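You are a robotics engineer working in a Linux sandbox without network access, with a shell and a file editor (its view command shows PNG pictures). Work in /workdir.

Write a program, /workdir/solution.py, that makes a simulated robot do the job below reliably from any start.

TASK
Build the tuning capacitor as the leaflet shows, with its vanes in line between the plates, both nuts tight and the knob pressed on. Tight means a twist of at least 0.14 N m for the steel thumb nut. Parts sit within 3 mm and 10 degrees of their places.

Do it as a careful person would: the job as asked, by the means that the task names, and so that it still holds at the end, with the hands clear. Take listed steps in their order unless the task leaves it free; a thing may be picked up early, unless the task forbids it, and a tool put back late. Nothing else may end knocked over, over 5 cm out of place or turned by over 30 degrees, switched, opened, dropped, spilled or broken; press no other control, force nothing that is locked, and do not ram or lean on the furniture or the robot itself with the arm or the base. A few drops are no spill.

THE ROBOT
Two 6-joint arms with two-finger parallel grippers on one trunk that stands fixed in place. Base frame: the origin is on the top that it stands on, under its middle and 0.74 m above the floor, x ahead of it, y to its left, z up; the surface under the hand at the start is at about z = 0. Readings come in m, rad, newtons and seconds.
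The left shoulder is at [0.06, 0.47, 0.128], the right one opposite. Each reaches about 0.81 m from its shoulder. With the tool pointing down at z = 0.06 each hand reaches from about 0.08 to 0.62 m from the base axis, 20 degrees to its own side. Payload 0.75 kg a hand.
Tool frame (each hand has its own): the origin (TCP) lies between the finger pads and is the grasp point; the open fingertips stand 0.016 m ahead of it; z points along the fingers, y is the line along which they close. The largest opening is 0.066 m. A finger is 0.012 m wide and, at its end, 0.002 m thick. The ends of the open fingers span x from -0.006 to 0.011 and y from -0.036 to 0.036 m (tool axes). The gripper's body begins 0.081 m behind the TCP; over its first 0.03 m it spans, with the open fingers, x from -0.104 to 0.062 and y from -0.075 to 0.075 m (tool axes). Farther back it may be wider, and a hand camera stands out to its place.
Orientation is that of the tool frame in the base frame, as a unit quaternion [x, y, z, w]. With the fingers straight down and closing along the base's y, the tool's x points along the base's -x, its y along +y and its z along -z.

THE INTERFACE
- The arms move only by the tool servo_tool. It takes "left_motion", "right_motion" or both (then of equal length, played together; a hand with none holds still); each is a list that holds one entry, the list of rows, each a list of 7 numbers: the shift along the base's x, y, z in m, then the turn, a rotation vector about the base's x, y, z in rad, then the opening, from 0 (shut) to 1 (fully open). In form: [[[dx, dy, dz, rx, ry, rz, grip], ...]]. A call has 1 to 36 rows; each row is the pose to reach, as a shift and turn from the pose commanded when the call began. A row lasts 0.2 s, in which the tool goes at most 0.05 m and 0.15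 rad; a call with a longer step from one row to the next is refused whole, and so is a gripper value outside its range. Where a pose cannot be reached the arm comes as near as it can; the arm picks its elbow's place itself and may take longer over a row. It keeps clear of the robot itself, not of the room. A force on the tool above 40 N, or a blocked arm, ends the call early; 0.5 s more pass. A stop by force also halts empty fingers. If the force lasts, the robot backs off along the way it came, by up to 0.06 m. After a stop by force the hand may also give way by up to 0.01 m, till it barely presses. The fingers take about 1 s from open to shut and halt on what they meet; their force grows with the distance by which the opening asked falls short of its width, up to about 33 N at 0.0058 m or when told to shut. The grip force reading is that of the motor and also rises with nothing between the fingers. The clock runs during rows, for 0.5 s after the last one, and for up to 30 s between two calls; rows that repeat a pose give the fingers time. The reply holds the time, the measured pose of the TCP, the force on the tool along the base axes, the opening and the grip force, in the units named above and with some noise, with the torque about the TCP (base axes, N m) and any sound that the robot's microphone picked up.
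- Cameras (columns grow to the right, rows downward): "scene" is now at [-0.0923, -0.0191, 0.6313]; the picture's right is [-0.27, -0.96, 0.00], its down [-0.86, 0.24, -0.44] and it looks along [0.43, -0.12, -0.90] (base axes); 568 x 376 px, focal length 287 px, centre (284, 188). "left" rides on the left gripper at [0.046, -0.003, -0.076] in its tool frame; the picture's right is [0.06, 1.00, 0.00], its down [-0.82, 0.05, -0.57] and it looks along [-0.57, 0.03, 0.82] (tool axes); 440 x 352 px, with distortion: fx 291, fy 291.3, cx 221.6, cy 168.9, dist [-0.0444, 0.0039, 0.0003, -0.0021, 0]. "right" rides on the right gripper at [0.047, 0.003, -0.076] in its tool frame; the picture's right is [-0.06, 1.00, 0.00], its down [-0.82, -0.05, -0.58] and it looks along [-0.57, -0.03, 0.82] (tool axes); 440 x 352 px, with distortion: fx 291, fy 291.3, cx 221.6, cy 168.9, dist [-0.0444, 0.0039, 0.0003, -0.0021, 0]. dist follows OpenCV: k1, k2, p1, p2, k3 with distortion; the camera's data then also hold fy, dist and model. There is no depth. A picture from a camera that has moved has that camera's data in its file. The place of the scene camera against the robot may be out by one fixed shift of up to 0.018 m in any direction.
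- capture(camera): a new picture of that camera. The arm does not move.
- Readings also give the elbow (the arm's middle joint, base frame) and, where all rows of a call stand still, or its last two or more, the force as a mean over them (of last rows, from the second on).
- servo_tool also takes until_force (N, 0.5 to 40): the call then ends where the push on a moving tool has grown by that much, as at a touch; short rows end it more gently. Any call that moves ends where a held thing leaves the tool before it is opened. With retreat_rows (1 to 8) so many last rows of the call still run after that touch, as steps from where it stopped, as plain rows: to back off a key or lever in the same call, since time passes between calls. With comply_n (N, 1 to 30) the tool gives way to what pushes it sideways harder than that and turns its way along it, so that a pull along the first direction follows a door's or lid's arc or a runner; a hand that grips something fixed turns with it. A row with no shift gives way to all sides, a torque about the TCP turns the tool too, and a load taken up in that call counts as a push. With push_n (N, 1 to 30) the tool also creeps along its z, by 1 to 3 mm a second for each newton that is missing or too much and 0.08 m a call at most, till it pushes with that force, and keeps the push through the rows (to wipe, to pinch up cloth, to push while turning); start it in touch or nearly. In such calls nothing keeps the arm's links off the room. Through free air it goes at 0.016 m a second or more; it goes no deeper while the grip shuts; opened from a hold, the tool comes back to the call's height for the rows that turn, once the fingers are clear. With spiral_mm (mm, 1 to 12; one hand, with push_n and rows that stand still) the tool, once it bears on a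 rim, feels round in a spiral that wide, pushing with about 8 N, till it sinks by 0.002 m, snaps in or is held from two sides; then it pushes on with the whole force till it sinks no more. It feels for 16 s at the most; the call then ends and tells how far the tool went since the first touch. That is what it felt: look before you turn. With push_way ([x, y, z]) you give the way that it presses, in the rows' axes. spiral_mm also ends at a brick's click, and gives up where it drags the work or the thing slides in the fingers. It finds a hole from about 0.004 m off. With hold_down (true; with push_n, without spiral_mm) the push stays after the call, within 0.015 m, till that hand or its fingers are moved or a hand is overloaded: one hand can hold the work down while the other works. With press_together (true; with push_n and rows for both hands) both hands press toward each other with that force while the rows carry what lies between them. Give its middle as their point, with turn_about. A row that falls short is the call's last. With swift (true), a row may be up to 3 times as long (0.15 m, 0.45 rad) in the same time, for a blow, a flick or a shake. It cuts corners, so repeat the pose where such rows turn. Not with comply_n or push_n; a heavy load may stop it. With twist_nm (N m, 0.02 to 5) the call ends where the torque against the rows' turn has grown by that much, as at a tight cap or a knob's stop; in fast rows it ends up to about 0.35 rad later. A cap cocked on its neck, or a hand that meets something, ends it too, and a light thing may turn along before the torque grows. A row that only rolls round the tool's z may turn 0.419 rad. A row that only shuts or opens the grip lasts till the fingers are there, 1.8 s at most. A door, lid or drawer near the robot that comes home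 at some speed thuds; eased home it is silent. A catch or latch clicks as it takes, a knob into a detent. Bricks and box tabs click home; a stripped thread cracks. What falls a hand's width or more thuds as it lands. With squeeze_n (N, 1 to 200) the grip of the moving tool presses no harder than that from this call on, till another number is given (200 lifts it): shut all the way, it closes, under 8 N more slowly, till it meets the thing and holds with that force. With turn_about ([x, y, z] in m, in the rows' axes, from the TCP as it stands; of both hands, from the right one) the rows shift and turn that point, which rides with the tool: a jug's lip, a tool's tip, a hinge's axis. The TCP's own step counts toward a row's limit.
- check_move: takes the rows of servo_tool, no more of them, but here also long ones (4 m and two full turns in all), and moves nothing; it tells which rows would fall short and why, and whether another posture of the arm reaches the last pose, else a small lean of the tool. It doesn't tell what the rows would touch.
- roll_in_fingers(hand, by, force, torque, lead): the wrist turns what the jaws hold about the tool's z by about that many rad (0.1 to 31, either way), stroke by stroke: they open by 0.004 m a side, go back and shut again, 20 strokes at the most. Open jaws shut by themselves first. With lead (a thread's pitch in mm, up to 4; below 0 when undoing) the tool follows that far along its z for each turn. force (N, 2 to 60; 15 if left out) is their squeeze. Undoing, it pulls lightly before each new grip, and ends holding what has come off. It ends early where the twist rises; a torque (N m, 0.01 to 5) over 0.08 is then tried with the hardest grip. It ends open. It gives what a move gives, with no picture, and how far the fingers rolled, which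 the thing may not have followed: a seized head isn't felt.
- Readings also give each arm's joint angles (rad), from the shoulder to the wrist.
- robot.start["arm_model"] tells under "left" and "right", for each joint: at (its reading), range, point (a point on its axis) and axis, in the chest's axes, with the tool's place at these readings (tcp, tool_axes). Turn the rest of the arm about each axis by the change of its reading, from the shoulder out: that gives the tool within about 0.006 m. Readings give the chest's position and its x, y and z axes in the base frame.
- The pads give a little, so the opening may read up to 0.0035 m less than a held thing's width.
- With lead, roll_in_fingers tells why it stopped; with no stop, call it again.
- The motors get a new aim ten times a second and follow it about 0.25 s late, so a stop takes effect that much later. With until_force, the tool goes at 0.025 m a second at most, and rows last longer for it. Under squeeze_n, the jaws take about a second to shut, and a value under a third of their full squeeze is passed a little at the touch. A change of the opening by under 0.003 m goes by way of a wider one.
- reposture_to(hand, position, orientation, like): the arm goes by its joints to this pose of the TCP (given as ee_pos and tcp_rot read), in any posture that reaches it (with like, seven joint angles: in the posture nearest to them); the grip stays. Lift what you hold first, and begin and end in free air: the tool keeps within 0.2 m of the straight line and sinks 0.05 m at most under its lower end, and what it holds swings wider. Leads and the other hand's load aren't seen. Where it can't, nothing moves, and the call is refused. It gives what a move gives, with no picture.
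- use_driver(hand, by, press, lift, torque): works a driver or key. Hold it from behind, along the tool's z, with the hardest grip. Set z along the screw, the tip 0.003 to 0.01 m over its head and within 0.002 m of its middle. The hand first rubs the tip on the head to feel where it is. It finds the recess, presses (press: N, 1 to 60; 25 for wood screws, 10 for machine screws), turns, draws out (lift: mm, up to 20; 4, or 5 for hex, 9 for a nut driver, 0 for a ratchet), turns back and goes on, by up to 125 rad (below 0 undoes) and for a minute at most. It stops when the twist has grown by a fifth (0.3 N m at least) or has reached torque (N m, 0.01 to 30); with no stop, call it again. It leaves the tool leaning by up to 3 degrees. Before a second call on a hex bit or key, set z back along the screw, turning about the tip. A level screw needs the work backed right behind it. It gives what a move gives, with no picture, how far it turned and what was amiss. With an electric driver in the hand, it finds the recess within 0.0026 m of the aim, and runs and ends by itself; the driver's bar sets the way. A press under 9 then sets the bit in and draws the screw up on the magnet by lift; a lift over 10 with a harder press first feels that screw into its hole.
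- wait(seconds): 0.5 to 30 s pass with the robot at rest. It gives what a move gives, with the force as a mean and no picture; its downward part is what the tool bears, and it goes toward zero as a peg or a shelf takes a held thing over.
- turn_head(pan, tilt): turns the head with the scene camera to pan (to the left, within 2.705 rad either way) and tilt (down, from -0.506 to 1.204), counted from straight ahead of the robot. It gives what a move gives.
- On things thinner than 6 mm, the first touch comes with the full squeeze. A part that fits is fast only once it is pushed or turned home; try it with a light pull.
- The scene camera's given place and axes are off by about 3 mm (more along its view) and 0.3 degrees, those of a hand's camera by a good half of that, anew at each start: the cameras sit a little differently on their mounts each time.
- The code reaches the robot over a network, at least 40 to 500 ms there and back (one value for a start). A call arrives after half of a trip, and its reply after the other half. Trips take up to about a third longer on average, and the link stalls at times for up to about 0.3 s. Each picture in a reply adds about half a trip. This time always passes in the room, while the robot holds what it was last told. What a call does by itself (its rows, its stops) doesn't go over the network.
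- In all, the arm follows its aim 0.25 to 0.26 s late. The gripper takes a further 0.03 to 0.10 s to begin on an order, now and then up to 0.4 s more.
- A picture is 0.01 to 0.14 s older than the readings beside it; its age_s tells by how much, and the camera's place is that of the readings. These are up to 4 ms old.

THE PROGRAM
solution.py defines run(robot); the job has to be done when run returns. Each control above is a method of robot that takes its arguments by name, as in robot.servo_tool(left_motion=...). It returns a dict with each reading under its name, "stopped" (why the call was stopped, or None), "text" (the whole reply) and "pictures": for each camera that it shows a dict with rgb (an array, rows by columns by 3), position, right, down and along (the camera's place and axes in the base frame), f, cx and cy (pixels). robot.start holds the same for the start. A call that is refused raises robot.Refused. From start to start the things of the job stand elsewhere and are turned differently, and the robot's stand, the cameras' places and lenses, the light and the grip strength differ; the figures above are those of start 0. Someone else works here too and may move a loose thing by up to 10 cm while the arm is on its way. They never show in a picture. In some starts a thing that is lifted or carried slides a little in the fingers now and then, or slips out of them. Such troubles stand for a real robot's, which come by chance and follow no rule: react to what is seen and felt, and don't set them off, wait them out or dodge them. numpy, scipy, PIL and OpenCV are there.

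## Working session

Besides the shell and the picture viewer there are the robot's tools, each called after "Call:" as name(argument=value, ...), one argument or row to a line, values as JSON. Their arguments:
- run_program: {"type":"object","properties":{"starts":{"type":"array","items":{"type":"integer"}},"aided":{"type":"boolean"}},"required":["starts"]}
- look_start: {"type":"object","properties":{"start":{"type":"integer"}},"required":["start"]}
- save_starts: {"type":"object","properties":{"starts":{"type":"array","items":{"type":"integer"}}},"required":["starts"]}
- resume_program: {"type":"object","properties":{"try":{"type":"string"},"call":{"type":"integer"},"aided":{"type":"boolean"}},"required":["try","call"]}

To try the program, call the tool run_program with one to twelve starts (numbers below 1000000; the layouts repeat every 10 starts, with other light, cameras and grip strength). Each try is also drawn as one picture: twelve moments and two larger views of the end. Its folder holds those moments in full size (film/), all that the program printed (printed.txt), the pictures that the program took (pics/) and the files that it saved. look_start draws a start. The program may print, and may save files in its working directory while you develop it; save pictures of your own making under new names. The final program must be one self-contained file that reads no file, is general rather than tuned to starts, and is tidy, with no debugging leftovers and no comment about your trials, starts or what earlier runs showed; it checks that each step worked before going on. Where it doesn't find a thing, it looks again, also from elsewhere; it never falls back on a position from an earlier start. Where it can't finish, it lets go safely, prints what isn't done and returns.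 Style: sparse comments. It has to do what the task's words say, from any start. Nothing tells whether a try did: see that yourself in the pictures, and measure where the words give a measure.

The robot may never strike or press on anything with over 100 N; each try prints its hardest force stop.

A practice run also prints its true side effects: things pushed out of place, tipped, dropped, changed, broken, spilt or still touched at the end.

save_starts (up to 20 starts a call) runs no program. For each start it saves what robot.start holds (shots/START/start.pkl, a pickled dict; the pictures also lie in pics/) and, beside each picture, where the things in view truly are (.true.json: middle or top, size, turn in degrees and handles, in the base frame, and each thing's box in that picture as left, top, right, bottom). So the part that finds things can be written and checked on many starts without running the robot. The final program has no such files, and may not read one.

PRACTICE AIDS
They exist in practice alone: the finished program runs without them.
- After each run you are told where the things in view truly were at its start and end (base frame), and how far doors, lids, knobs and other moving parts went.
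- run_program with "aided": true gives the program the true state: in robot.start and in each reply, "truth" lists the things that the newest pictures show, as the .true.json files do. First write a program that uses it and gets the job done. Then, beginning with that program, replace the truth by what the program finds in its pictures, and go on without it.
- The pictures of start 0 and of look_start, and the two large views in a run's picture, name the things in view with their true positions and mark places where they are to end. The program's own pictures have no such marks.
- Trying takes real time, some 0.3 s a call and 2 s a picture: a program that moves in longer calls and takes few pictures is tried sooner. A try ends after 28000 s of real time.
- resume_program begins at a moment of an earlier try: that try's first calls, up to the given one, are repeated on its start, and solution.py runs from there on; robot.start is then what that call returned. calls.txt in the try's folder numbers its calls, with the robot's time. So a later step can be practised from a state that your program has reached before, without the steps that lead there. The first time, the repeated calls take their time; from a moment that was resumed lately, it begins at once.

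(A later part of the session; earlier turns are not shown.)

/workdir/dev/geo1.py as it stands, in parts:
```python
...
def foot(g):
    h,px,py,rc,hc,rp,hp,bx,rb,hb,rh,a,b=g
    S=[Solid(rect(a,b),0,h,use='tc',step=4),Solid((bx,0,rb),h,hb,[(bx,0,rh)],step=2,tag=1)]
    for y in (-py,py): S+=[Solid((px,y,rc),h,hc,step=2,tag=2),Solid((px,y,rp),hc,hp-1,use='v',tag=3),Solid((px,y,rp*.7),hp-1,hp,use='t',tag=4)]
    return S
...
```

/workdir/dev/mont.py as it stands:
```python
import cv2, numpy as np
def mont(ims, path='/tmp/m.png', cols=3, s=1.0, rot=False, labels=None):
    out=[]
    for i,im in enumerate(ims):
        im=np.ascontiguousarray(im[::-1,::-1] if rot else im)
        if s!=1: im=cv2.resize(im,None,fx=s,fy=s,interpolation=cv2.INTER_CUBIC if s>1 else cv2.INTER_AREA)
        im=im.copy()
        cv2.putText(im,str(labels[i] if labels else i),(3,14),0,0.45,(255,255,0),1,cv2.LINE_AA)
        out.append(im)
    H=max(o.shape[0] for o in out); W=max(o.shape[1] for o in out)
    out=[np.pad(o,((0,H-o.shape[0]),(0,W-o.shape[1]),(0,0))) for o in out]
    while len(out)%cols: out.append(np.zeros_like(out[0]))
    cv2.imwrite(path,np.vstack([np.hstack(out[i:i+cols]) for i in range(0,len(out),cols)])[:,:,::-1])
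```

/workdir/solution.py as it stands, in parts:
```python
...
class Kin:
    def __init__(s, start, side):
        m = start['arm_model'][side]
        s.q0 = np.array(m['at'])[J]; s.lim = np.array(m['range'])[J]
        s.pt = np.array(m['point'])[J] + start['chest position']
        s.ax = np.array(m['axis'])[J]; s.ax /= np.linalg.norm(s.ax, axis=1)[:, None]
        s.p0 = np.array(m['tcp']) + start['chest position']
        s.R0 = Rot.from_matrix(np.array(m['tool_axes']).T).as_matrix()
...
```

View /tmp/m.png

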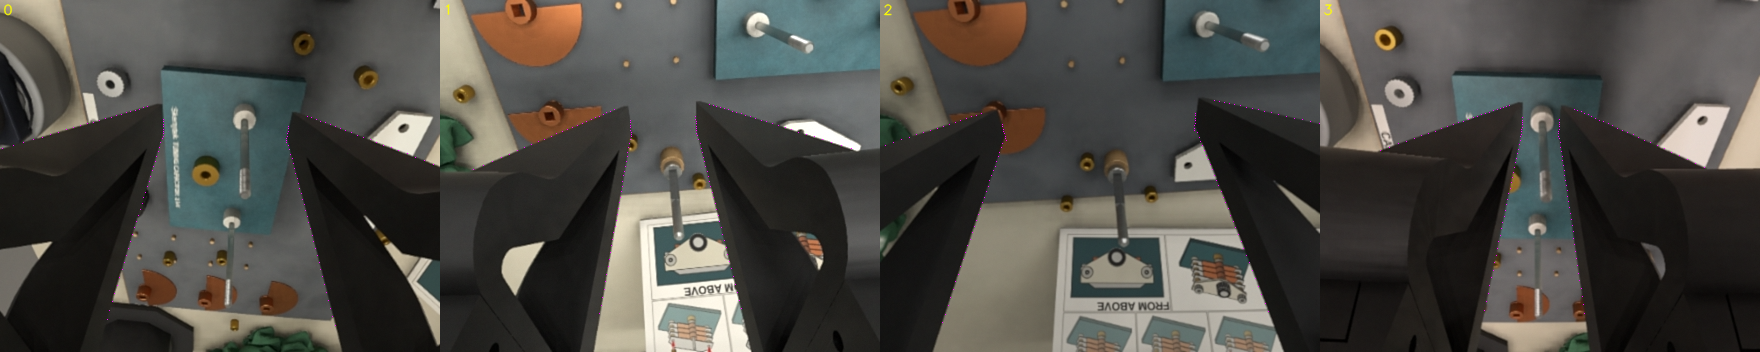

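```bash
mkdir -p /workdir/src && cd /workdir
cat > src/10_math.py <<'EOF'
"""Builds the tuning capacitor: shaft, plates, vanes, sleeves, end plate, nuts and knob."""
import cv2
import numpy as np
from scipy.spatial.transform import Rotation

MM = 1e-3
DEG = np.pi / 180


class Trouble(Exception):
    """A step could not be done."""


def unit(v):
    return v / np.maximum(np.linalg.norm(v, axis=-1, keepdims=True), 1e-12)


def wrap(angle, period=2 * np.pi):
    return (angle + period / 2) % period - period / 2


def turn(vector):
    return cv2.Rodrigues(np.array(vector, float))[0]


def pose(R=np.eye(3), t=(0, 0, 0)):
    T = np.eye(4)
    T[:3, :3], T[:3, 3] = R, t
    return T


def shift(x=0.0, y=0.0, z=0.0):
    return pose(t=(x, y, z))


def spin(yaw):
    return pose(turn([0, 0, yaw]))


def pitch(angle):
    return pose(turn([0, angle, 0]))


def inv(T):
    return pose(T[:3, :3].T, -T[:3, :3].T @ T[:3, 3])


def act(T, points):
    return np.asarray(points) @ T[:3, :3].T + T[:3, 3]


def exp6(x):
    return pose(turn(x[3:]), x[:3])


def log6(T):
    return np.r_[T[:3, 3], Rotation.from_matrix(T[:3, :3]).as_rotvec()]


def gap(A, B):
    """Shift and turn, in the base's axes, that lead from pose A to pose B."""
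    return np.r_[B[:3, 3] - A[:3, 3], Rotation.from_matrix(B[:3, :3] @ A[:3, :3].T).as_rotvec()]


def yaw_of(T):
    return np.arctan2(T[1, 0], T[0, 0])


def tilt_of(T):
    return np.arccos(np.clip(T[2, 2], -1, 1))


def spread(xy, z, tilt, yaw):
    """Covariance of a pose in its own axes, from deviations in mm and degrees."""
    xy, tilt = np.broadcast_to(xy, 2), np.broadcast_to(tilt, 2)
    return np.diag(np.r_[xy * MM, z * MM, tilt * DEG, yaw * DEG] ** 2)


DOWN = pitch(np.pi)
EOF
cat > src/20_vision.py <<'EOF'


# ---------------------------------------------------------------- pictures and edge models

GREY = np.float32([0.33, 0.34, 0.33])


def contrast(D):
    grey = D @ GREY
    return np.sqrt(grey ** 2 + 3 * ((D - grey[..., None]) ** 2).sum(-1))


class View:
    """A picture with its lens, its camera's pose and a mask of what the robot does not hide."""

    def __init__(self, picture):
        self.rgb = np.ascontiguousarray(picture['rgb'])
        self.img = cv2.GaussianBlur(self.rgb.astype(np.float32), (0, 0), 0.6)
        self.h, self.w = self.rgb.shape[:2]
        self.f = np.array([picture['f'], picture.get('fy', picture['f'])])
        self.c = np.array([picture['cx'], picture['cy']]) - 0.5
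        self.dist = np.array(picture.get('dist', np.zeros(5)), float)
        axes = np.c_[picture['right'], picture['down'], picture['along']]
        self.T = pose(Rotation.from_matrix(axes).as_matrix(), picture['position'])
        self.free = np.ones((self.h, self.w), np.uint8)
        self.maps = None

    def px(self, P):
        z = np.maximum(P[..., 2], 1e-3)
        x, y = np.clip(P[..., 0] / z, -2, 2), np.clip(P[..., 1] / z, -2, 2)
        k1, k2, p1, p2, k3 = self.dist
        r = x * x + y * y
        k = 1 + r * (k1 + r * (k2 + r * k3))
        bent = [x * k + 2 * p1 * x * y + p2 * (r + 2 * x * x), y * k + p1 * (r + 2 * y * y) + 2 * p2 * x * y]
        return np.stack(bent, -1) * self.f + self.c

    def rays(self, uv):
        K = np.array([[self.f[0], 0, self.c[0]], [0, self.f[1], self.c[1]], [0, 0, 1]])
        n = cv2.undistortPoints(np.array(uv, float).reshape(-1, 1, 2), K, self.dist)[:, 0]
        return np.c_[n, np.ones(len(n))]

    def project(self, points):
        return self.px(act(inv(self.T), points))

    def on_level(self, uv, z):
        d = self.rays(uv) @ self.T[:3, :3].T
        return self.T[:3, 3] + d * ((z - self.T[2, 3]) / np.minimum(d[:, 2:], -1e-3))

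    def sample(self, uv):
        uv = uv.astype(np.float32)
        return cv2.remap(self.img, uv[..., 0], uv[..., 1], cv2.INTER_CUBIC, borderMode=cv2.BORDER_REPLICATE)

    def sees(self, uv):
        u, v = np.rint(uv[..., 0]).astype(int), np.rint(uv[..., 1]).astype(int)
        inside = (u > 1) & (u < self.w - 2) & (v > 1) & (v < self.h - 2)
        return inside & (self.free[v.clip(0, self.h - 1), u.clip(0, self.w - 1)] > 0)

    def hide(self, points, margin):
        """Masks the hull of these points (camera axes)."""
        hull = cv2.convexHull(np.rint(self.px(points)).astype(np.int32))
        cv2.fillConvexPoly(self.free, hull, 0)
        cv2.polylines(self.free, [hull], True, 0, 2 * margin + 1)
        self.maps = None

    def edge_maps(self):
        if self.maps is None:
            gx, gy = (cv2.Sobel(self.img, cv2.CV_32F, *k, scale=0.125) for k in ((1, 0), (0, 1)))
            slope = [contrast(gx * np.float32(np.cos(a)) + gy * np.float32(np.sin(a)))
                     for a in np.arange(8) * np.pi / 8]
            self.maps = []
            for k in range(8):
                m = (slope[k] - slope[k - 4]).clip(0)
                m = np.where(self.free > 0, m / (m + 5), 0.2).astype(np.float32)
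                self.maps.append(np.pad(cv2.GaussianBlur(m, (0, 0), 1.0), 80, constant_values=0.2))
        return self.maps


def ring(x, y, r, n):
    a = (np.arange(n) + 0.5) * 2 * np.pi / n
    return np.c_[x + r * np.cos(a), y + r * np.sin(a)]


def box(a, b, x=0.0, y=0.0):
    return [(x - a, y - b), (x + a, y - b), (x + a, y + b), (x - a, y + b)]


class Solid:
    """An upright convex prism (outline, anticlockwise) or cylinder (x, y, r), sizes in mm.

    use names the edges to look for: far top rim, crease of the top, base, sides, holes.
    """

    def __init__(self, shape, z0, z1, holes=(), use='tcbsh', step=2.5):
        self.shape = np.array(shape, float) * MM
        self.z0, self.z1, self.use, self.step = z0 * MM, z1 * MM, use, step * MM
        self.round = self.shape.ndim == 1
        self.poly = ring(*self.shape, 16) if self.round else self.shape
        self.out = unit((np.roll(self.poly, -1, 0) - self.poly)[:, ::-1] * [1, -1])
        self.rim = self.trace(self.shape)
        self.holes = [self.trace(np.array(h, float) * MM) for h in holes]
        self.normals = np.vstack([np.c_[self.out, np.zeros(len(self.out))], [0, 0, 1], [0, 0, -1]])
        self.offsets = np.r_[(self.out * self.poly).sum(1), self.z1, -self.z0]

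    def trace(self, shape):
        if shape.ndim == 1:
            p = ring(*shape, int(max(16, 2 * np.pi * shape[2] / self.step)))
            return p, unit(p - shape[:2])
        points, normals = [], []
        for a, b in zip(shape, np.roll(shape, -1, 0)):
            n = int(max(1, np.linalg.norm(b - a) / self.step + 0.37))
            points.append(a + (b - a) * ((np.arange(n) + 0.5) / n)[:, None])
            normals.append(np.tile(unit((b - a)[::-1] * [1, -1]), (n, 1)))
        return np.vstack(points), np.vstack(normals)

    def edges(self, eye):
        """Rows of point, tangent and whether that edge shows from the eye."""
        def level(p, n, z, on):
            return np.c_[p, np.full(len(p), z), -n[:, 1], n[:, 0], np.zeros(len(p)), on & np.ones(len(p), bool)]
        p, n = self.rim
        near = ((eye[:2] - p) * n).sum(1) > 0
        top, base = eye[2] > self.z1, eye[2] < self.z0
        rows = [level(p, n, self.z1, np.where(near, ('c' if top else 't') in self.use, top and 't' in self.use)),
                level(p, n, self.z0, (near | base) & ('b' in self.use))]
        rows += [level(p, n, self.z1, top and 'h' in self.use) for p, n in self.holes]
        if self.round:
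            d = eye[:2] - self.shape[:2]
            a = np.arctan2(d[1], d[0]) + np.array([-1, 1]) * np.arccos(min(1, self.shape[2] / np.linalg.norm(d)))
            sides, on = self.shape[:2] + self.shape[2] * np.c_[np.cos(a), np.sin(a)], np.ones(2, bool)
        else:
            facing = ((eye[:2] - self.poly) * self.out).sum(1) > 0
            sides, on = self.poly, facing != np.roll(facing, 1)
        k = int((self.z1 - self.z0) / self.step + 0.37)
        for z in self.z0 + (self.z1 - self.z0) * (np.arange(k) + 0.5) / max(k, 1):
            rows.append(np.c_[sides, np.tile([z, 0, 0, 1], (len(sides), 1)), on & ('s' in self.use)])
        return np.vstack(rows)

    def hides(self, P, eye, grow):
        a, b = P @ self.normals.T - self.offsets - grow, (eye - P) @ self.normals.T
        t = -a / np.where(np.abs(b) < 1e-12, 1e-12, b)
        return np.where(b < 0, t, 0).max(1).clip(0.005) < np.where(b >= 0, t, 1).min(1)

    def corners(self):
        return np.vstack([np.c_[self.poly, np.full(len(self.poly), z)] for z in (self.z0, self.z1)])


class Model:
    """Solids, each with its pose in the model's frame; blockers only hide edges."""

    def __init__(self, solids, blockers=()):
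        self.solids = [s if isinstance(s, tuple) else (s, np.eye(4)) for s in solids]
        self.blockers = list(blockers)

    def at(self, T):
        return [(s, T @ own) for s, own in self.solids]

    def behind(self, blockers):
        return Model(self.solids, self.blockers + blockers)

    def edges(self, eye):
        rows, owner = [], []
        for i, (s, T) in enumerate(self.solids):
            e = s.edges(act(inv(T), eye))
            rows.append(np.c_[act(T, e[:, :3]), e[:, 3:6] @ T[:3, :3].T, e[:, 6]])
            owner += [i] * len(e)
        E, owner = np.vstack(rows), np.array(owner)
        for i, (s, T) in enumerate(self.solids + self.blockers):
            test = np.flatnonzero((E[:, 6] > 0) & (owner != i))
            back = inv(T)
            grow = 0.25 * MM if i < len(self.solids) else 1.2 * MM
            E[test[s.hides(act(back, E[test, :3]), act(back, eye), grow)], 6] = 0
        return E

    def corners(self):
        return np.vstack([act(T, s.corners()) for s, T in self.solids])


def shown_edges(model, T):
    E = model.edges(inv(T)[:3, 3])
    return E[E[:, 6] > 0]


def across(view, T, E):
    """Pixels of edge points and the unit normals there; T takes the model into the camera's axes."""
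    P = act(T, E[:, :3])
    uv = view.px(P)
    along = unit(view.px(P + 1e-4 * E[:, 3:6] @ T[:3, :3].T) - uv)
    return uv, along[:, ::-1] * [1, -1], view.sees(uv) & (P[:, 2] > 0.02)


def find_edges(view, uv, normal, reach):
    steps = np.arange(-reach - 1.5, reach + 1.51, 0.5)
    line = uv[:, None] + steps[None, :, None] * normal[:, None]
    colours = sum(view.sample(line + k * normal[:, None, ::-1] * [1, -1]) for k in (-1, 0, 1)) / 3
    M, steps = contrast(colours[:, 2:] - colours[:, :-2]), steps[1:-1]
    peak = np.zeros_like(M, bool)
    peak[:, 1:-1] = (M[:, 1:-1] >= M[:, :-2]) & (M[:, 1:-1] > M[:, 2:])
    merit = np.where(peak, np.sqrt(M) * np.exp(-0.5 * (steps / reach) ** 2), 0)
    i, k = merit.argmax(1).clip(1, len(steps) - 2), np.arange(len(uv))
    a, b, c = M[k, i - 1], M[k, i], M[k, i + 1]
    found = uv + (steps[i] + (0.25 * (a - c) / np.minimum(a - 2 * b + c, -1e-6)).clip(-1, 1))[:, None] * normal
    return found, ((merit[k, i] > 0) & (b > 2.0) & view.sees(found)) * np.minimum(1, b / 8)


class Fit:
    """Pose of a model in the camera's axes, its covariance, and how well the edges agree."""

    def __init__(self, T, cov, score=0.0, count=0, cost=0.0):
        self.T, self.cov, self.score, self.count, self.cost = T, cov, score, count, cost


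def fit(view, model, prior, cov, start=None, reaches=(4, 3, 2, 1.5)):
    T = prior if start is None else start
    W = np.linalg.inv(cov)
    nudges = [exp6(d) for d in 1e-5 * np.eye(6)]
    for reach in reaches:
        E = shown_edges(model, T)
        uv, normal, seen = across(view, T, E)
        if seen.sum() < 6:
            return Fit(prior, cov)
        P, normal = E[seen, :3], normal[seen]
        found, weight = find_edges(view, uv[seen], normal, reach)
        J = np.stack([((view.px(act(T @ d, P)) - uv[seen]) * normal).sum(1) / 1e-5 for d in nudges], 1)
        for _ in range(3):
            miss = ((found - view.px(act(T, P))) * normal).sum(1)
            u = weight / (1 + (miss / max(0.35, reach / 4)) ** 2) / (0.3 + len(P) / 400)
            H = (J.T * u) @ J + W
            T = T @ exp6(np.linalg.solve(H, J.T @ (u * miss) - W @ log6(inv(prior) @ T)))
    moved = log6(inv(prior) @ T)
    return Fit(T, np.linalg.inv(H), (weight * (np.abs(miss) < 0.8)).mean(), len(P), moved @ W @ moved)


def slide(view, model, T, reach):
    """The shift in the picture, within reach, that suits the model's edges best, and its merit."""
    E = shown_edges(model, T)
    uv, normal, seen = across(view, T, E)
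    if seen.sum() < 6:
        return uv[:1].reshape(-1, 2).sum(0), np.zeros(2), 0.0
    bins = np.rint(np.arctan2(normal[:, 1], normal[:, 0]) * 8 / np.pi).astype(int) % 8
    maps, total = view.edge_maps(), np.zeros((2 * reach + 1,) * 2, np.float32)
    for (x, y), k in zip(np.rint(uv[seen]).astype(int) + 80, bins[seen]):
        total += maps[k][y - reach:y + reach + 1, x - reach:x + reach + 1]
    y, x = np.unravel_index(total.argmax(), total.shape)
    return np.median(uv[seen], 0), np.array([x - reach, y - reach]), total.max() / (seen.sum() + 5)


def search(view, model, prior, cov, reach, trials=(np.eye(4),), keep=2):
    """Fits a model that may lie some pixels off the prior, or turned as in one of the trials."""
    starts = []
    for trial in trials:
        T = prior @ trial
        middle, step, merit = slide(view, model, T, reach)
        if merit > 0:
            P = act(T, shown_edges(model, T)[:, :3])
            anchor = act(inv(T), P[np.argmin(np.linalg.norm(view.px(P) - middle, axis=1))])
            here = view.px(act(T, anchor))
            J = np.stack([(view.px(act(T @ exp6(d), anchor)) - here) / 1e-5 for d in 1e-5 * np.eye(6)], 1)
            starts.append((merit, T @ exp6(cov @ J.T @ np.linalg.solve(J @ cov @ J.T + 0.1 * np.eye(2), step))))
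    starts = [T for _, T in sorted(starts, key=lambda s: -s[0])[:keep]]
    fits = [fit(view, model, prior, cov, T, (5, 3, 2, 1.5, 1.5)) for T in starts + [prior]]
    return max(fits, key=lambda f: f.score * f.count / (f.count + 10) - 0.002 * f.cost)


class Fingers:
    """Three edges of each finger, in the tool's axes."""
    LINES = [((8.2, 1.96, 16), (18.92, 25.29, -37.48), 25, 0.08, 0.9),
             ((4.97, -0.35, 16), (-4.99, 0.17, 16), 8, 0.2, 0.85),
             ((-1.6, -0.16, 16), (-23.8, 6.07, -45), 30, 0.05, 0.9)]
    HULLS = [[(7.6, 0, 16.5), (8.2, 2, 16.2), (-3, 0, 16.8), (19, 25.3, -37.5), (20, 5, -41), (-26, 6.7, -51),
              (-26, 60, -51), (10, 60, -45)],
             [(22, 6, -43), (22, 60, -43), (0, 7, -66), (0, 60, -66)]]

    def __init__(self, width):
        self.half = np.array([0, width / 2, 0])

    def edges(self, eye):
        rows = []
        for side in ([1, 1, 1], [1, -1, 1]):
            for a, b, n, t0, t1 in self.LINES:
                a, b = np.array(a) * MM, np.array(b) * MM
                P = (a + (b - a) * np.linspace(t0, t1, n)[:, None] + self.half) * side
                rows.append(np.c_[P, np.tile(unit((b - a) * side), (n, 1)), np.ones(n)])
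        return np.vstack(rows)

    def hulls(self):
        return [(np.array(h) * MM + self.half) * side for side in ([1, 1, 1], [1, -1, 1]) for h in self.HULLS]
EOF
cat > src/30_arm.py <<'EOF'


# ---------------------------------------------------------------- arms

JOINTS = [0, 1, 3, 4, 5, 6]
FRICTION = np.array([2.7, 17.0, 8.5, 2.6, 4.0, 3.2]) * 1e-3
FULL_OPEN = 0.066


class Chain:
    """Kinematics of one arm as its motors read it."""

    def __init__(self, model, chest):
        self.q0 = np.array(model['at'])[JOINTS]
        self.limits = np.array(model['range'])[JOINTS]
        self.points = act(chest, np.array(model['point'])[JOINTS])
        self.axes = unit(np.array(model['axis'])[JOINTS]) @ chest[:3, :3].T
        self.tip = chest @ pose(Rotation.from_matrix(np.array(model['tool_axes']).T).as_matrix(), model['tcp'])

    def links(self, q):
        R, t, axes, points = np.eye(3), np.zeros(3), [], []
        for axis, point, angle in zip(self.axes, self.points, q - self.q0):
            axes.append(R @ axis)
            points.append(R @ point + t)
            E = turn(axis * angle)
            R, t = R @ E, t + R @ (point - E @ point)
        return pose(R, t) @ self.tip, np.array(axes), np.array(points)

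    def forward(self, q):
        return self.links(q)[0]

    def jacobian(self, q):
        T, axes, points = self.links(q)
        return T, np.vstack([np.cross(axes, T[:3, 3] - points).T, axes.T])

    def inverse(self, goal, q):
        q = np.array(q, float)
        for _ in range(30):
            T, J = self.jacobian(q)
            miss = gap(T, goal)
            if np.abs(miss).max() < 1e-5:
                return q
            step = np.linalg.solve(J.T @ J + 1e-6 * np.eye(6), J.T @ miss)
            q += step * min(1, 0.5 / np.abs(step).max())
        return None


class Arm:
    """One arm: its calibration, its camera, and moves that make up for the joints' friction."""

    def __init__(self, robot, side):
        self.robot, self.side = robot, side
        start = robot.start
        self.chain = Chain(start['arm_model'][side], pose(np.array(start['chest axes']).T, start['chest position']))
        self.shoulder = self.chain.points[1]
        self.read(start)
        self.aim = self.q.copy()
        self.grip = 1.0
        self.nominal = inv(self.chain.tip) @ View(start['pictures'][side]).T
        self.mount = self.nominal
        self.hand = inv(self.nominal)
        self.errors = np.zeros(15)

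    def read(self, reply):
        q = np.array(reply[self.side + '_joint angles'])[JOINTS]
        T, J = self.chain.jacobian(q)
        miss = np.array(reply[self.side + '_ee_pos']) - T[:3, 3]
        self.q = q + np.linalg.solve(9 * J[:3].T @ J[:3] + np.eye(6), 9 * J[:3].T @ miss)
        self.width = reply[self.side + '_grip_width']
        self.reply = reply

    def bend(self, q, errors):
        """Joint offsets and sag under the arm's weight."""
        lever = self.chain.jacobian(q)[1][2]
        return errors[:6] + np.array([0, errors[6], errors[7], 0, errors[8], 0]) * lever

    def camera(self, q=None, errors=None):
        q, errors = self.q if q is None else q, self.errors if errors is None else errors
        return self.chain.forward(q + self.bend(q, errors)) @ exp6(errors[9:]) @ self.mount

    def tool(self, q=None):
        return self.camera(q) @ self.hand

    def joints(self, tool, near=None):
        """Readings at which the tool truly has this pose, or None."""
        flange = tool @ inv(exp6(self.errors[9:]) @ self.mount @ self.hand)
        if near is None:
            away = tool[:3, 3] - self.shoulder
            heading = np.arctan2(away[1], away[0]) * np.sign(self.chain.axes[0, 2])
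            roll = (np.arctan2(away[1], away[0]) - yaw_of(tool @ DOWN)) * np.sign(self.chain.axes[0, 2])
            seed = [heading, 0.3, 1.6, 0, 1.3, wrap(roll)]
        q = self.chain.inverse(flange, seed if near is None else near)
        if q is None:
            return None
        q = q - self.bend(q - self.errors[:6], self.errors)
        if near is None:
            q[5] = wrap(q[5])
        low, high = self.chain.limits.T
        return q if np.all((q > low + 0.05) & (q < high - 0.05)) and q[2] > 0.35 else None

    def follow(self, path, grip=None, rest=0, contact=False, **options):
        """Plays a path of joint readings, each aim set beyond its joint's friction."""
        self.grip = self.grip if grip is None else grip
        lead, last, aims = self.aim - self.q, self.q, []
        for q in path:
            moving = np.abs(q - last) > 4e-4
            lead = np.where(moving, np.sign(q - last) * FRICTION, lead)
            if not aims:
                aims.append(self.q + lead)
            last = np.where(moving, q, last)
            aims.append(last + lead)
        aims = (aims or [self.aim]) + (aims or [self.aim])[-1:] * rest
        before = self.q
        for first in range(0, len(aims), 36):
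            origin = self.chain.forward(self.aim)
            rows = [[*gap(origin, self.chain.forward(aim)).tolist(), float(self.grip)]
                    for aim in aims[first:first + 36]]
            self.read(self.robot.servo_tool(**{self.side + '_motion': [rows]}, **options))
            self.aim = aims[first:first + 36][-1]
            if self.reply['stopped']:
                self.aim = self.q.copy()
                return False
        if not contact and len(path):
            moved = (np.abs(self.q - before) > 1.5e-3) & (np.abs(path[-1] - before) > 1.5e-3)
            self.aim = self.q + np.where(moved, lead, np.clip(self.aim - self.q, -FRICTION, FRICTION))
        return True

    def line(self, goal, speed=0.2, start=None):
        """Joint path along which the tool goes straight to the goal and eases in."""
        start = self.q if start is None else start
        here = self.tool(start)
        way = gap(here, goal)
        end = self.joints(goal, start if np.linalg.norm(way[3:]) < 0.5 and np.linalg.norm(way[:3]) < 0.1 else None)
        if end is None:
            raise Trouble(f'the {self.side} arm cannot reach {goal[:3, 3].round(3)}')
        rows = max(np.linalg.norm(way[:3]) / min(0.032, 0.2 * speed), np.linalg.norm(way[3:]) / 0.11,
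                   np.abs(end - start).max() / 0.11)
        steps = np.r_[0.5, np.ones(int(rows)), 0.5, 0.25] if rows > 0.6 else np.array([0.7, 0.3])
        path = []
        for t in np.cumsum(steps) / steps.sum():
            guess = start + t * (end - start)
            q = self.joints(pose(self.tool(guess)[:3, :3], here[:3, 3] + t * way[:3]), guess)
            path.append(guess if q is None else q)
        return path

    def move(self, *goals, speed=0.2, **options):
        path = []
        for goal in goals:
            path += self.line(goal, speed, path[-1] if path else None)
        return self.follow(path, **options)

    def settle(self, goal, within=0.4 * MM, tries=4, point=(0, 0, 0.01), **options):
        """Repeats a move until a point of the tool is where the goal has it."""
        for _ in range(tries):
            miss = self.miss(goal, point)
            if np.linalg.norm(miss * [1, 1, 0.5]) < within and np.linalg.norm(gap(self.tool(), goal)[3:]) < 0.4 * DEG:
                break
            self.move(goal, speed=0.06, **options)
        return self.miss(goal, point)

    def miss(self, goal, point=(0, 0, 0.01)):
        return act(self.tool(), point) - act(goal, point)

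    def jaws(self, width, rest=0, **options):
        self.follow([], grip=float(np.clip(width / FULL_OPEN, 0, 1)), rest=rest, **options)

    def look(self):
        view = View(self.robot.capture(camera=self.side)['pictures'][self.side])
        view.arm, view.width = self, self.width
        q = self.chain.inverse(view.T @ inv(self.nominal), self.q)
        view.q = self.q if q is None else q
        view.T = self.camera(view.q)
        for hull in Fingers(self.width).hulls():
            view.hide(act(self.hand, hull), 3)
        return view

    def find_fingers(self, view):
        view.free[:] = 1
        view.maps = None
        found = search(view, Fingers(view.width), inv(self.nominal), spread(2, 2.5, 0.15, 0.15), 16)
        for hull in Fingers(view.width).hulls():
            view.hide(act(found.T, hull), 3)
        if found.score > 0.5:
            self.hand, self.mount = found.T, inv(found.T)
        return found.score > 0.5
EOF
cat > dev/build.py <<'EOF'
import sys,glob
src=''.join(open(f).read() for f in sorted(glob.glob('/workdir/src/*.py')))
open('/workdir/dev/lib.py','w').write(src)
open('/workdir/solution.py','w').write(src+''.join('\n\n'+open(f).read() for f in sys.argv[1:]))
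EOF
cat > dev/tools.py <<'EOF'
import sys,pickle,glob,os; sys.path.insert(0,'/workdir/dev')
exec(''.join(open(f).read() for f in sorted(glob.glob('/workdir/src/*.py'))))
from mont import mont
np.set_printoptions(precision=2,suppress=True,linewidth=190)
def draw(v,model,T,s=2,im=None,col=(255,0,255)):
    if im is None:
        im=(255*(v.rgb/255.)**0.75).astype(np.uint8)
        im=cv2.resize(im,None,fx=s,fy=s,interpolation=cv2.INTER_CUBIC)
    E=shown_edges(model,T); uv,n,ok=across(v,T,E)
    for p in uv[ok]: cv2.circle(im,tuple(int(x) for x in np.rint((p+0.5)*s-0.5)),1 if s>2 else 0,col,-1)
    return im
EOF
python3 - <<'EOF'
exec(open('/workdir/dev/tools.py').read())
import time
ims=[]
for n in range(20):
    st=pickle.load(open(f'shots/{n}/start.pkl','rb'))
    class R: start=st
    o=[]
    for s in ['left','right']:
        a=Arm(R,s); v=View(st['pictures'][s]); v.width=a.width
        f=search(v,Fingers(a.width),inv(a.nominal),spread(2,2.5,.15,.15),16)
        o.append((round(f.score,2),log6(inv(a.nominal@f.T))[:3]*1e3))
        a.find_fingers(v)
        if n<2: im=(255*(v.rgb/255.)**.5).astype(np.uint8); im[v.free==0,0]=160; ims.append(im)
    print(n,o)
st,L,M=pickle.load(open(f'runs/004_start6/log.pkl','rb'))
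R.start=pickle.load(open(f'shots/6/start.pkl','rb')); a=Arm(R,'right'); v=View(R.start['pictures']['right']); v.width=a.width; a.find_fingers(v)
for i in [35,36,37,38]:
    v=View(L[i]['pic'])
    for h in Fingers(L[i]['mov']['right_grip_width']).hulls(): v.hide(act(a.hand,h),3)
    im=(255*(v.rgb/255.)**.5).astype(np.uint8); im[v.free==0,0]=160; ims.append(im)
mont(ims,cols=4)
EOF
```

```text
0 [(np.float32(0.95), array([ 0.08, -1.03,  2.59])), (np.float32(0.94), array([-0.58, -0.51, -1.38]))]
1 [(np.float32(0.94), array([-0.17,  0.24,  0.04])), (np.float32(0.96), array([-0.19, -0.66,  0.35]))]
2 [(np.float32(0.94), array([-4.31,  0.15,  1.97])), (np.float32(0.95), array([-1.54, -2.05,  0.3 ]))]
3 [(np.float32(0.96), array([ 1.51,  0.38, -4.33])), (np.float32(0.95), array([-1.72,  1.05,  2.67]))]
4 [(np.float32(0.95), array([ 2.2 , -1.87,  0.37])), (np.float32(0.97), array([-0.01,  0.77, -1.7 ]))]
5 [(np.float32(0.95), array([ 0.49,  0.14, -3.25])), (np.float32(0.95), array([-2.35,  0.76,  1.34]))]
6 [(np.float32(0.93), array([-1.16,  0.4 , -0.16])), (np.float32(0.96), array([ 0.24, -0.64,  0.53]))]
7 [(np.float32(0.95), array([ 0.12, -0.3 , -2.99])), (np.float32(0.98), array([ 1.85,  0.45, -2.4 ]))]
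8 [(np.float32(0.95), array([-1.81, -0.56, -0.04])), (np.float32(0.96), array([-2.39, -0.02,  0.15]))]
9 [(np.float32(0.95), array([ 0.47, -0.74, -1.34])), (np.float32(0.97), array([ 0.13,  1.26, -3.88]))]
10 [(np.float32(0.95), array([-0.47,  0.54, -0.9 ])), (np.float32(0.97), array([-0.25, -0.45,  0.78]))]
11 [(np.float32(0.94), array([ 1.41,  2.45, -0.4 ])), (np.float32(0.95), array([-0.75, -0.19, -0.16]))]
12 [(np.float32(0.94), array([ 1.33, -0.22,  1.09])), (np.float32(0.97), array([-0.05, -1.27,  0.79]))]
13 [(np.float32(0.94), array([ 2.26,  0.6 , -0.62])), (np.float32(0.96), array([-0.9 , -0.86,  0.1 ]))]
14 [(np.float32(0.96), array([ 1.46, -0.24, -0.96])), (np.float32(0.96), array([-0.63, -0.67,  2.01]))]
15 [(np.float32(0.9), array([ 2.54, -1.2 , -3.07])), (np.float32(0.95), array([-0.  , -1.09, -1.6 ]))]
16 [(np.float32(0.95), array([-1.4 ,  1.33,  2.03])), (np.float32(0.94), array([-0.88, -1.22,  2.77]))]
17 [(np.float32(0.98), array([ 0.51, -1.04, -3.85])), (np.float32(0.96), array([ 1.22,  0.84, -1.64]))]
18 [(np.float32(0.93), array([ 0.93,  1.04, -0.44])), (np.float32(0.89), array([-2.22, -1.44,  1.35]))]
19 [(np.float32(0.91), array([ 0.21,  0.8 , -0.59])), (np.float32(0.96), array([0.31, 0.29, 3.1 ]))]
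```

View /tmp/m.png

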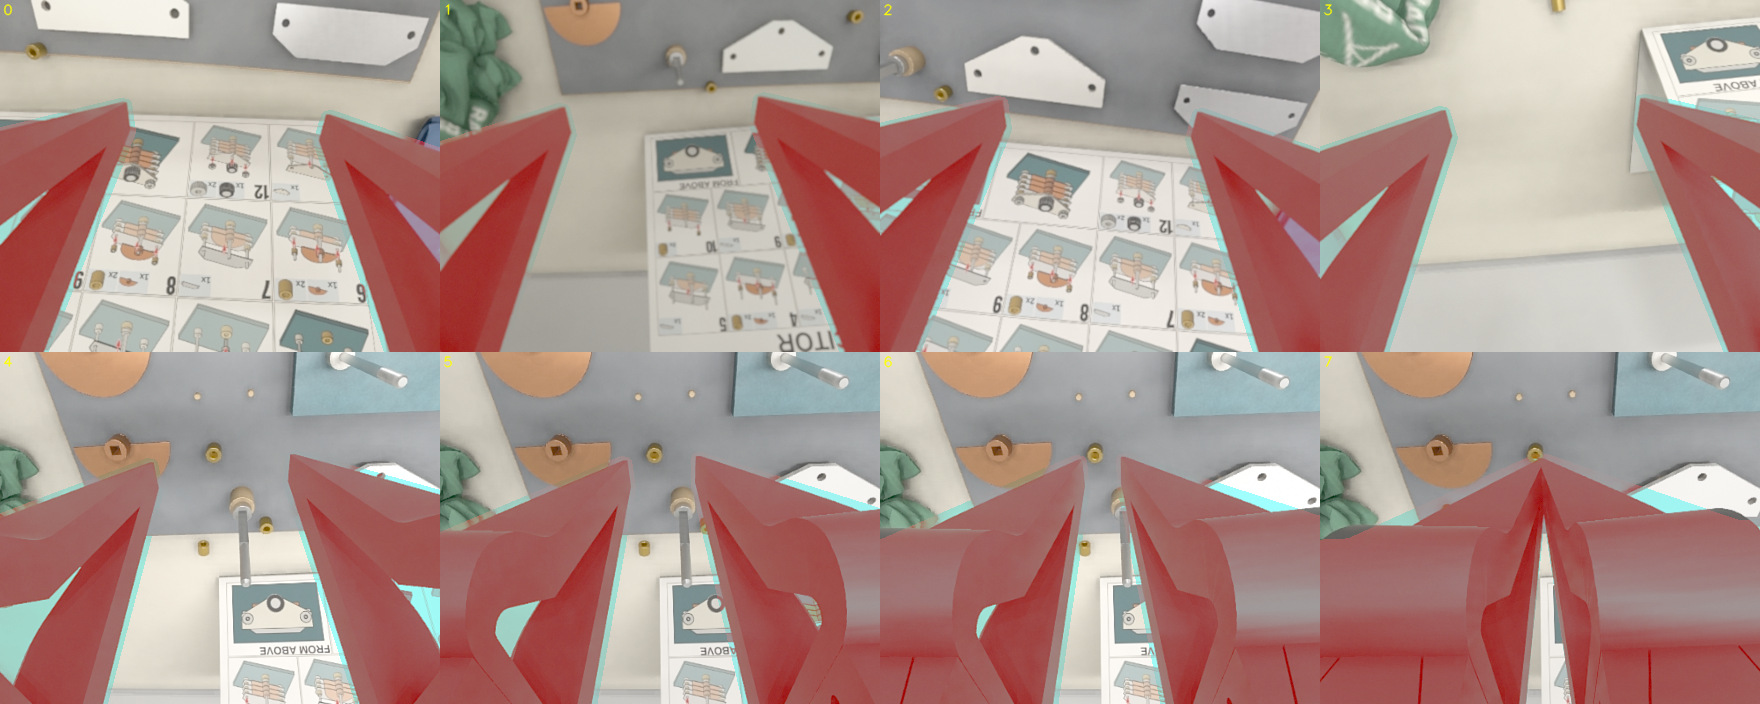

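```bash
cd /workdir && python3 - <<'EOF'
s=open('src/30_arm.py').read()
s=s.replace("""        q = self.chain.inverse(view.T @ inv(self.nominal), self.q)
        view.q = self.q if q is None else q
""","""        self.looks += 1
        change = log6(inv(self.nominal) @ inv(self.chain.forward(self.q)) @ view.T)
        if np.abs(change).max() < 4e-3:
            self.nominal = self.nominal @ exp6(change / self.looks)
        q = self.chain.inverse(view.T @ inv(self.nominal), self.q)
        view.q = self.q = self.q if q is None else q
""").replace("        self.mount = self.nominal\n","        self.mount, self.looks = self.nominal, 0\n")
open('src/30_arm.py','w').write(s)
EOF
cat > src/40_parts.py <<'EOF'


# ---------------------------------------------------------------- the parts (sizes in mm, z from the underside)

BOARD = 9 * MM
POSTS = [(11, 56), (11, -56)]
BUSH = (-17, 0)
FOOT_BODY = [Solid(box(55, 85), 0, 14, use='tc', step=4), Solid((*BUSH, 11.8), 14, 27.8, [(*BUSH, 4.4)], step=2)]
FOOT_BODY += [Solid((*p, 8.4), 14, 27.9, step=2) for p in POSTS]
RODS = [Solid((*p, 2.85), 28, 113.6, use='s', step=3) for p in POSTS]
RODS += [Solid((*p, 2.0), 113.6, 114.6, use='t') for p in POSTS]
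FOOT = Model(FOOT_BODY + RODS)
EOF
cat > src/50_world.py <<'EOF'


# ---------------------------------------------------------------- calibration

class Calibration:
    """A Kalman filter over both arms' errors and the foot's pose, fed by pictures of the foot."""
    ARM = np.r_[0.02, 0.015, 0.015, 0.04, 0.03, 0.035, 0.02, 0.02, 0.1, [0.8 * MM] * 3, [0.003] * 3]
    LOCAL = spread(0.1, 0.12, 0.04, 0.03)

    def __init__(self, arms, foot):
        self.arms, self.foot = arms, foot
        self.restart()

    def block(self, arm):
        first = 15 * self.arms.index(arm)
        return slice(first, first + 15)

    def restart(self):
        self.P = np.zeros((36, 36))
        self.P[30:, 30:] = spread(12, 1.5, 0.08, 2)
        for arm in self.arms:
            information = np.diag(self.ARM ** -2.0)
            for q in ([1.2, 0.3, 1.6, 0, 1.3, 0], [0.6, 0.1, 1.8, 0, 1.3, 0]):
                J = self.slope(lambda e: (arm.camera(np.array(q), e) @ arm.hand)[:3, 3], arm.errors)
                information += J.T @ J / (5 * MM) ** 2
            self.P[self.block(arm), self.block(arm)] = np.linalg.inv(information)

    @staticmethod
    def slope(function, x):
        here = function(x)
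        return np.stack([(function(x + d) - here) / 1e-5 for d in 1e-5 * np.eye(len(x))], 1)

    def predict(self, view, T):
        """A thing's pose in a hand camera's axes, and how the arm's errors change it."""
        seen = inv(view.arm.camera(view.q)) @ T
        back = inv(seen)
        return seen, self.slope(lambda e: log6(back @ inv(view.arm.camera(view.q, e)) @ T), view.arm.errors)

    def doubt(self, view, T):
        seen, J = self.predict(view, T)
        block = self.block(view.arm)
        return seen, J @ self.P[block, block] @ J.T + self.LOCAL

    def loosen(self, xy, yaw):
        self.P[30:, 30:] += spread(xy, 0, 0, yaw)

    def update(self, view, model, reach=6, least=0.45):
        prior, slope = self.predict(view, self.foot)
        J = np.zeros((6, 36))
        J[:, self.block(view.arm)], J[:, 30:] = slope, np.eye(6)
        S = J @ self.P @ J.T + self.LOCAL
        start = search(view, model.rough, prior, S, reach).T if reach > 10 else None
        found = search(view, model, prior, S, 6, [np.eye(4)] if start is None else [inv(prior) @ start])
        found.good = found.score > least and found.count > 30 and found.cost < 60
        if found.good:
            gain = self.P @ J.T @ np.linalg.inv(S)
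            step = gain @ log6(inv(prior) @ found.T)
            self.P -= gain @ (S - found.cov) @ gain.T
            for arm in self.arms:
                arm.errors = arm.errors + step[self.block(arm)]
            self.foot = self.foot @ exp6(step[30:])
            block = self.block(view.arm)
            self.P[block, block] += np.diag((0.003 * self.ARM) ** 2)
        view.T = view.arm.camera(view.q)
        return found


FOOT.rough = Model(FOOT_BODY)
EOF
cat > dev/hooks.py <<'EOF'
import pickle, time, sys
DEV = dict(views=[], moves=[], fits=[], T0=time.time(), calls=0)
def _wrap_robot(robot):
    class W:
        Refused = robot.Refused
        start = robot.start
        def __getattr__(self, name):
            f = getattr(robot, name)
            def g(**kw):
                DEV['calls'] += 1
                r = f(**kw)
                DEV['t'] = r.get('t', DEV.get('t'))
                DEV['last'] = r
                if r.get('stopped') or 'sound' in r['text'] or 'heard' in r['text']:
                    print('   !! call', DEV['calls'], name, r.get('stopped'), [l for l in r['text'].split('\n') if 'sound' in l or 'heard' in l])
                return r
            return g
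    return W()
_look = Arm.look
def look(self):
    v = _look(self)
    v.id = len(DEV['views'])
    DEV['views'].append(dict(png=cv2.imencode('.png', v.rgb)[1], f=v.f, c=v.c, dist=v.dist, q=v.q, T=v.T, side=self.side, width=v.width, hand=self.hand, call=DEV['calls'], tag=DEV.get('tag')))
    return v
Arm.look = look
_follow = Arm.follow
def follow(self, path, *a, **kw):
    q0, aim0 = self.q, self.aim
    r = _follow(self, path, *a, **kw)
    if len(path):
        DEV['moves'].append(dict(side=self.side, q0=q0, aim0=aim0, path=np.array(path), q=self.q, aim=self.aim, miss=gap(self.tool(path[-1]), self.tool()), F=self.reply[self.side + '_wrist_force'], call=DEV['calls'], tag=DEV.get('tag')))
    return r
Arm.follow = follow
def dump(**extra):
    DEV.update(extra); DEV.pop('last', None)
    pickle.dump(DEV, open('log.pkl', 'wb'))
np.set_printoptions(precision=2, suppress=True, linewidth=190)
EOF
cat > dev/exp2.py <<'EOF'
def run(robot):
    robot = _wrap_robot(robot)
    try: go(robot)
    finally: dump()
def P(x, y, z, yaw=0.0, tilt=0.0): return shift(x, y, z) @ spin(yaw) @ pitch(-tilt) @ DOWN
def go(robot):
    L, R = arms = [Arm(robot, 'left'), Arm(robot, 'right')]
    for a in arms:
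        v = View(robot.start['pictures'][a.side]); v.width = a.width; print(a.find_fingers(v))
    cal = Calibration(arms, shift(.191, -.064, BOARD))
    L.move(P(.25, .3, .22)); R.move(P(.25, -.25, .22))
    def at(a, c, yaw, back, z, tilt=0.0):
        a.move(P(c[0] - back * np.cos(yaw), c[1] - back * np.sin(yaw), z, yaw, tilt)); return a.look()
    c = (.195, -.064); views = []
    def calib(a, poses):
        for k, p in enumerate(poses):
            DEV['tag'] = 'cal'; v = at(a, c, *p); f = cal.update(v, FOOT, 40 if k < 3 else 12); views.append(v)
            print(a.side, 'cal', round(f.score, 2), f.count, round(f.cost, 1), a.errors[:9] * 1e3, log6(cal.foot) * 1e3)
    calib(R, [(0.6, .04, .2), (-.3, .06, .17), (1.57, .07, .16), (2.8, .07, .17), (1.57, .13, .14, .3)])
    R.move(P(.19, -.2, .19, 1.0)); R.move(P(.2, -.3, .2))
    calib(L, [(-1.2, .09, .19), (-.2, .06, .16), (-2.6, .08, .16), (-1.57, .14, .13, .3), (-1.57, .04, .16)])
    cal.restart()
    for v in views:
        f = cal.update(v, FOOT); print('re', round(f.score, 2), round(f.cost, 1), end='; ')
    print(L.errors * 1e3, R.errors * 1e3, log6(cal.foot) * 1e3, sep='\n')
    DEV['tag'] = 'ctl'
    rng = np.random.default_rng(0)
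    for k in range(8):
        g = P(.2 + rng.normal() * .01, -.03 + rng.normal() * .01, .16, -1.57)
        out = []
        for i in range(3):
            L.move(g, speed=.1, rest=k % 2); out.append(L.miss(g) * 1e3)
        print('L', *out)
    DEV['tag'] = 'plate'
    L.move(P(.2, .1, .18, -1.57))
    for p in [(-1.57, .05, .1), (-1.57, .04, .06), (-.8, .03, .1), (0, .02, .1), (0, .05, .08, .5), (-3.0, .02, .1)]: at(L, (.179, .144), *p)
    DEV['tag'] = 'side'
    L.move(P(.25, .15, .2, -1.57)); L.move(P(.25, .05, .22, -1.57, .9))
    R.move(P(.25, -.15, .2, 0)); L.look(); R.move(P(.25, -.15, .2, 1.57)); L.look(); R.jaws(.014); L.look(); R.move(P(.25, -.15, .2, 0)); L.look(); R.jaws(.066)
    DEV['tag'] = 'shaft'
    L.move(P(.25, .25, .22, -1.57))
    for p in [(0, .02, .17), (0, .05, .13), (.7, .06, .13), (1.57, .06, .13), (1.57, .07, .09, .4), (.8, .07, .06, .3)]: at(R, (.329, -.192), *p)
    DEV['tag'] = 'vane'
    R.move(P(.22, -.27, .13, .8))
    for p in [(0, .01, .06), (-.8, .01, .06), (1.57, .01, .06), (2.6, .01, .06), (1.57, .03, .05, .5), (3.1, .0, .05)]: at(R, (.19, -.302), *p)
    DEV['tag'] = 'sleeve'
    for p in [(1.57, .0, .07), (1.57, .0, .035), (.5, 0, .035), (.5, .01, .04, .6)]: at(R, (.197, -.206), *p)
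    DEV['tag'] = 'end'
    R.move(P(.2, -.21, .18, 1.0)); R.move(P(.31, -.11, .18, 1.57))
    for p in [(1.57, .05, .1), (1.57, .05, .06), (.6, .02, .09), (0, .01, .08), (2.6, .02, .1)]: at(R, (.322, -.064), *p)
    DEV['tag'] = 'nut'
    R.move(P(.31, -.11, .18, 1.57)); R.move(P(.1, -.12, .18, 1.57))
    for p in [(1.57, .0, .06), (2.2, .0, .06), (1.57, .02, .06, .5)]: at(R, (.095, -.119), *p)
    for p in [(1.57, .0, .06), (1.9, .0, .045), (1.57, .02, .06, .5)]: at(R, (.095, -.054), *p)
    R.move(P(.1, -.12, .18, 1.57))
    DEV['tag'] = 'ctl'
    for k in range(8):
        g = P(.2 + rng.normal() * .01, -.1 + rng.normal() * .01, .16, 1.0)
        out = []
        for i in range(3):
            R.move(g, speed=.1, rest=k % 2); out.append(R.miss(g) * 1e3)
        print('R', *out)
    print(robot.check_move(right_motion=[[[-.15, .1, -.1, 0, 0, 0, 1]]])['text'])
EOF
python3 dev/build.py dev/hooks.py dev/exp2.py; python3 -c "import solution"
```

```text
(no output)
```

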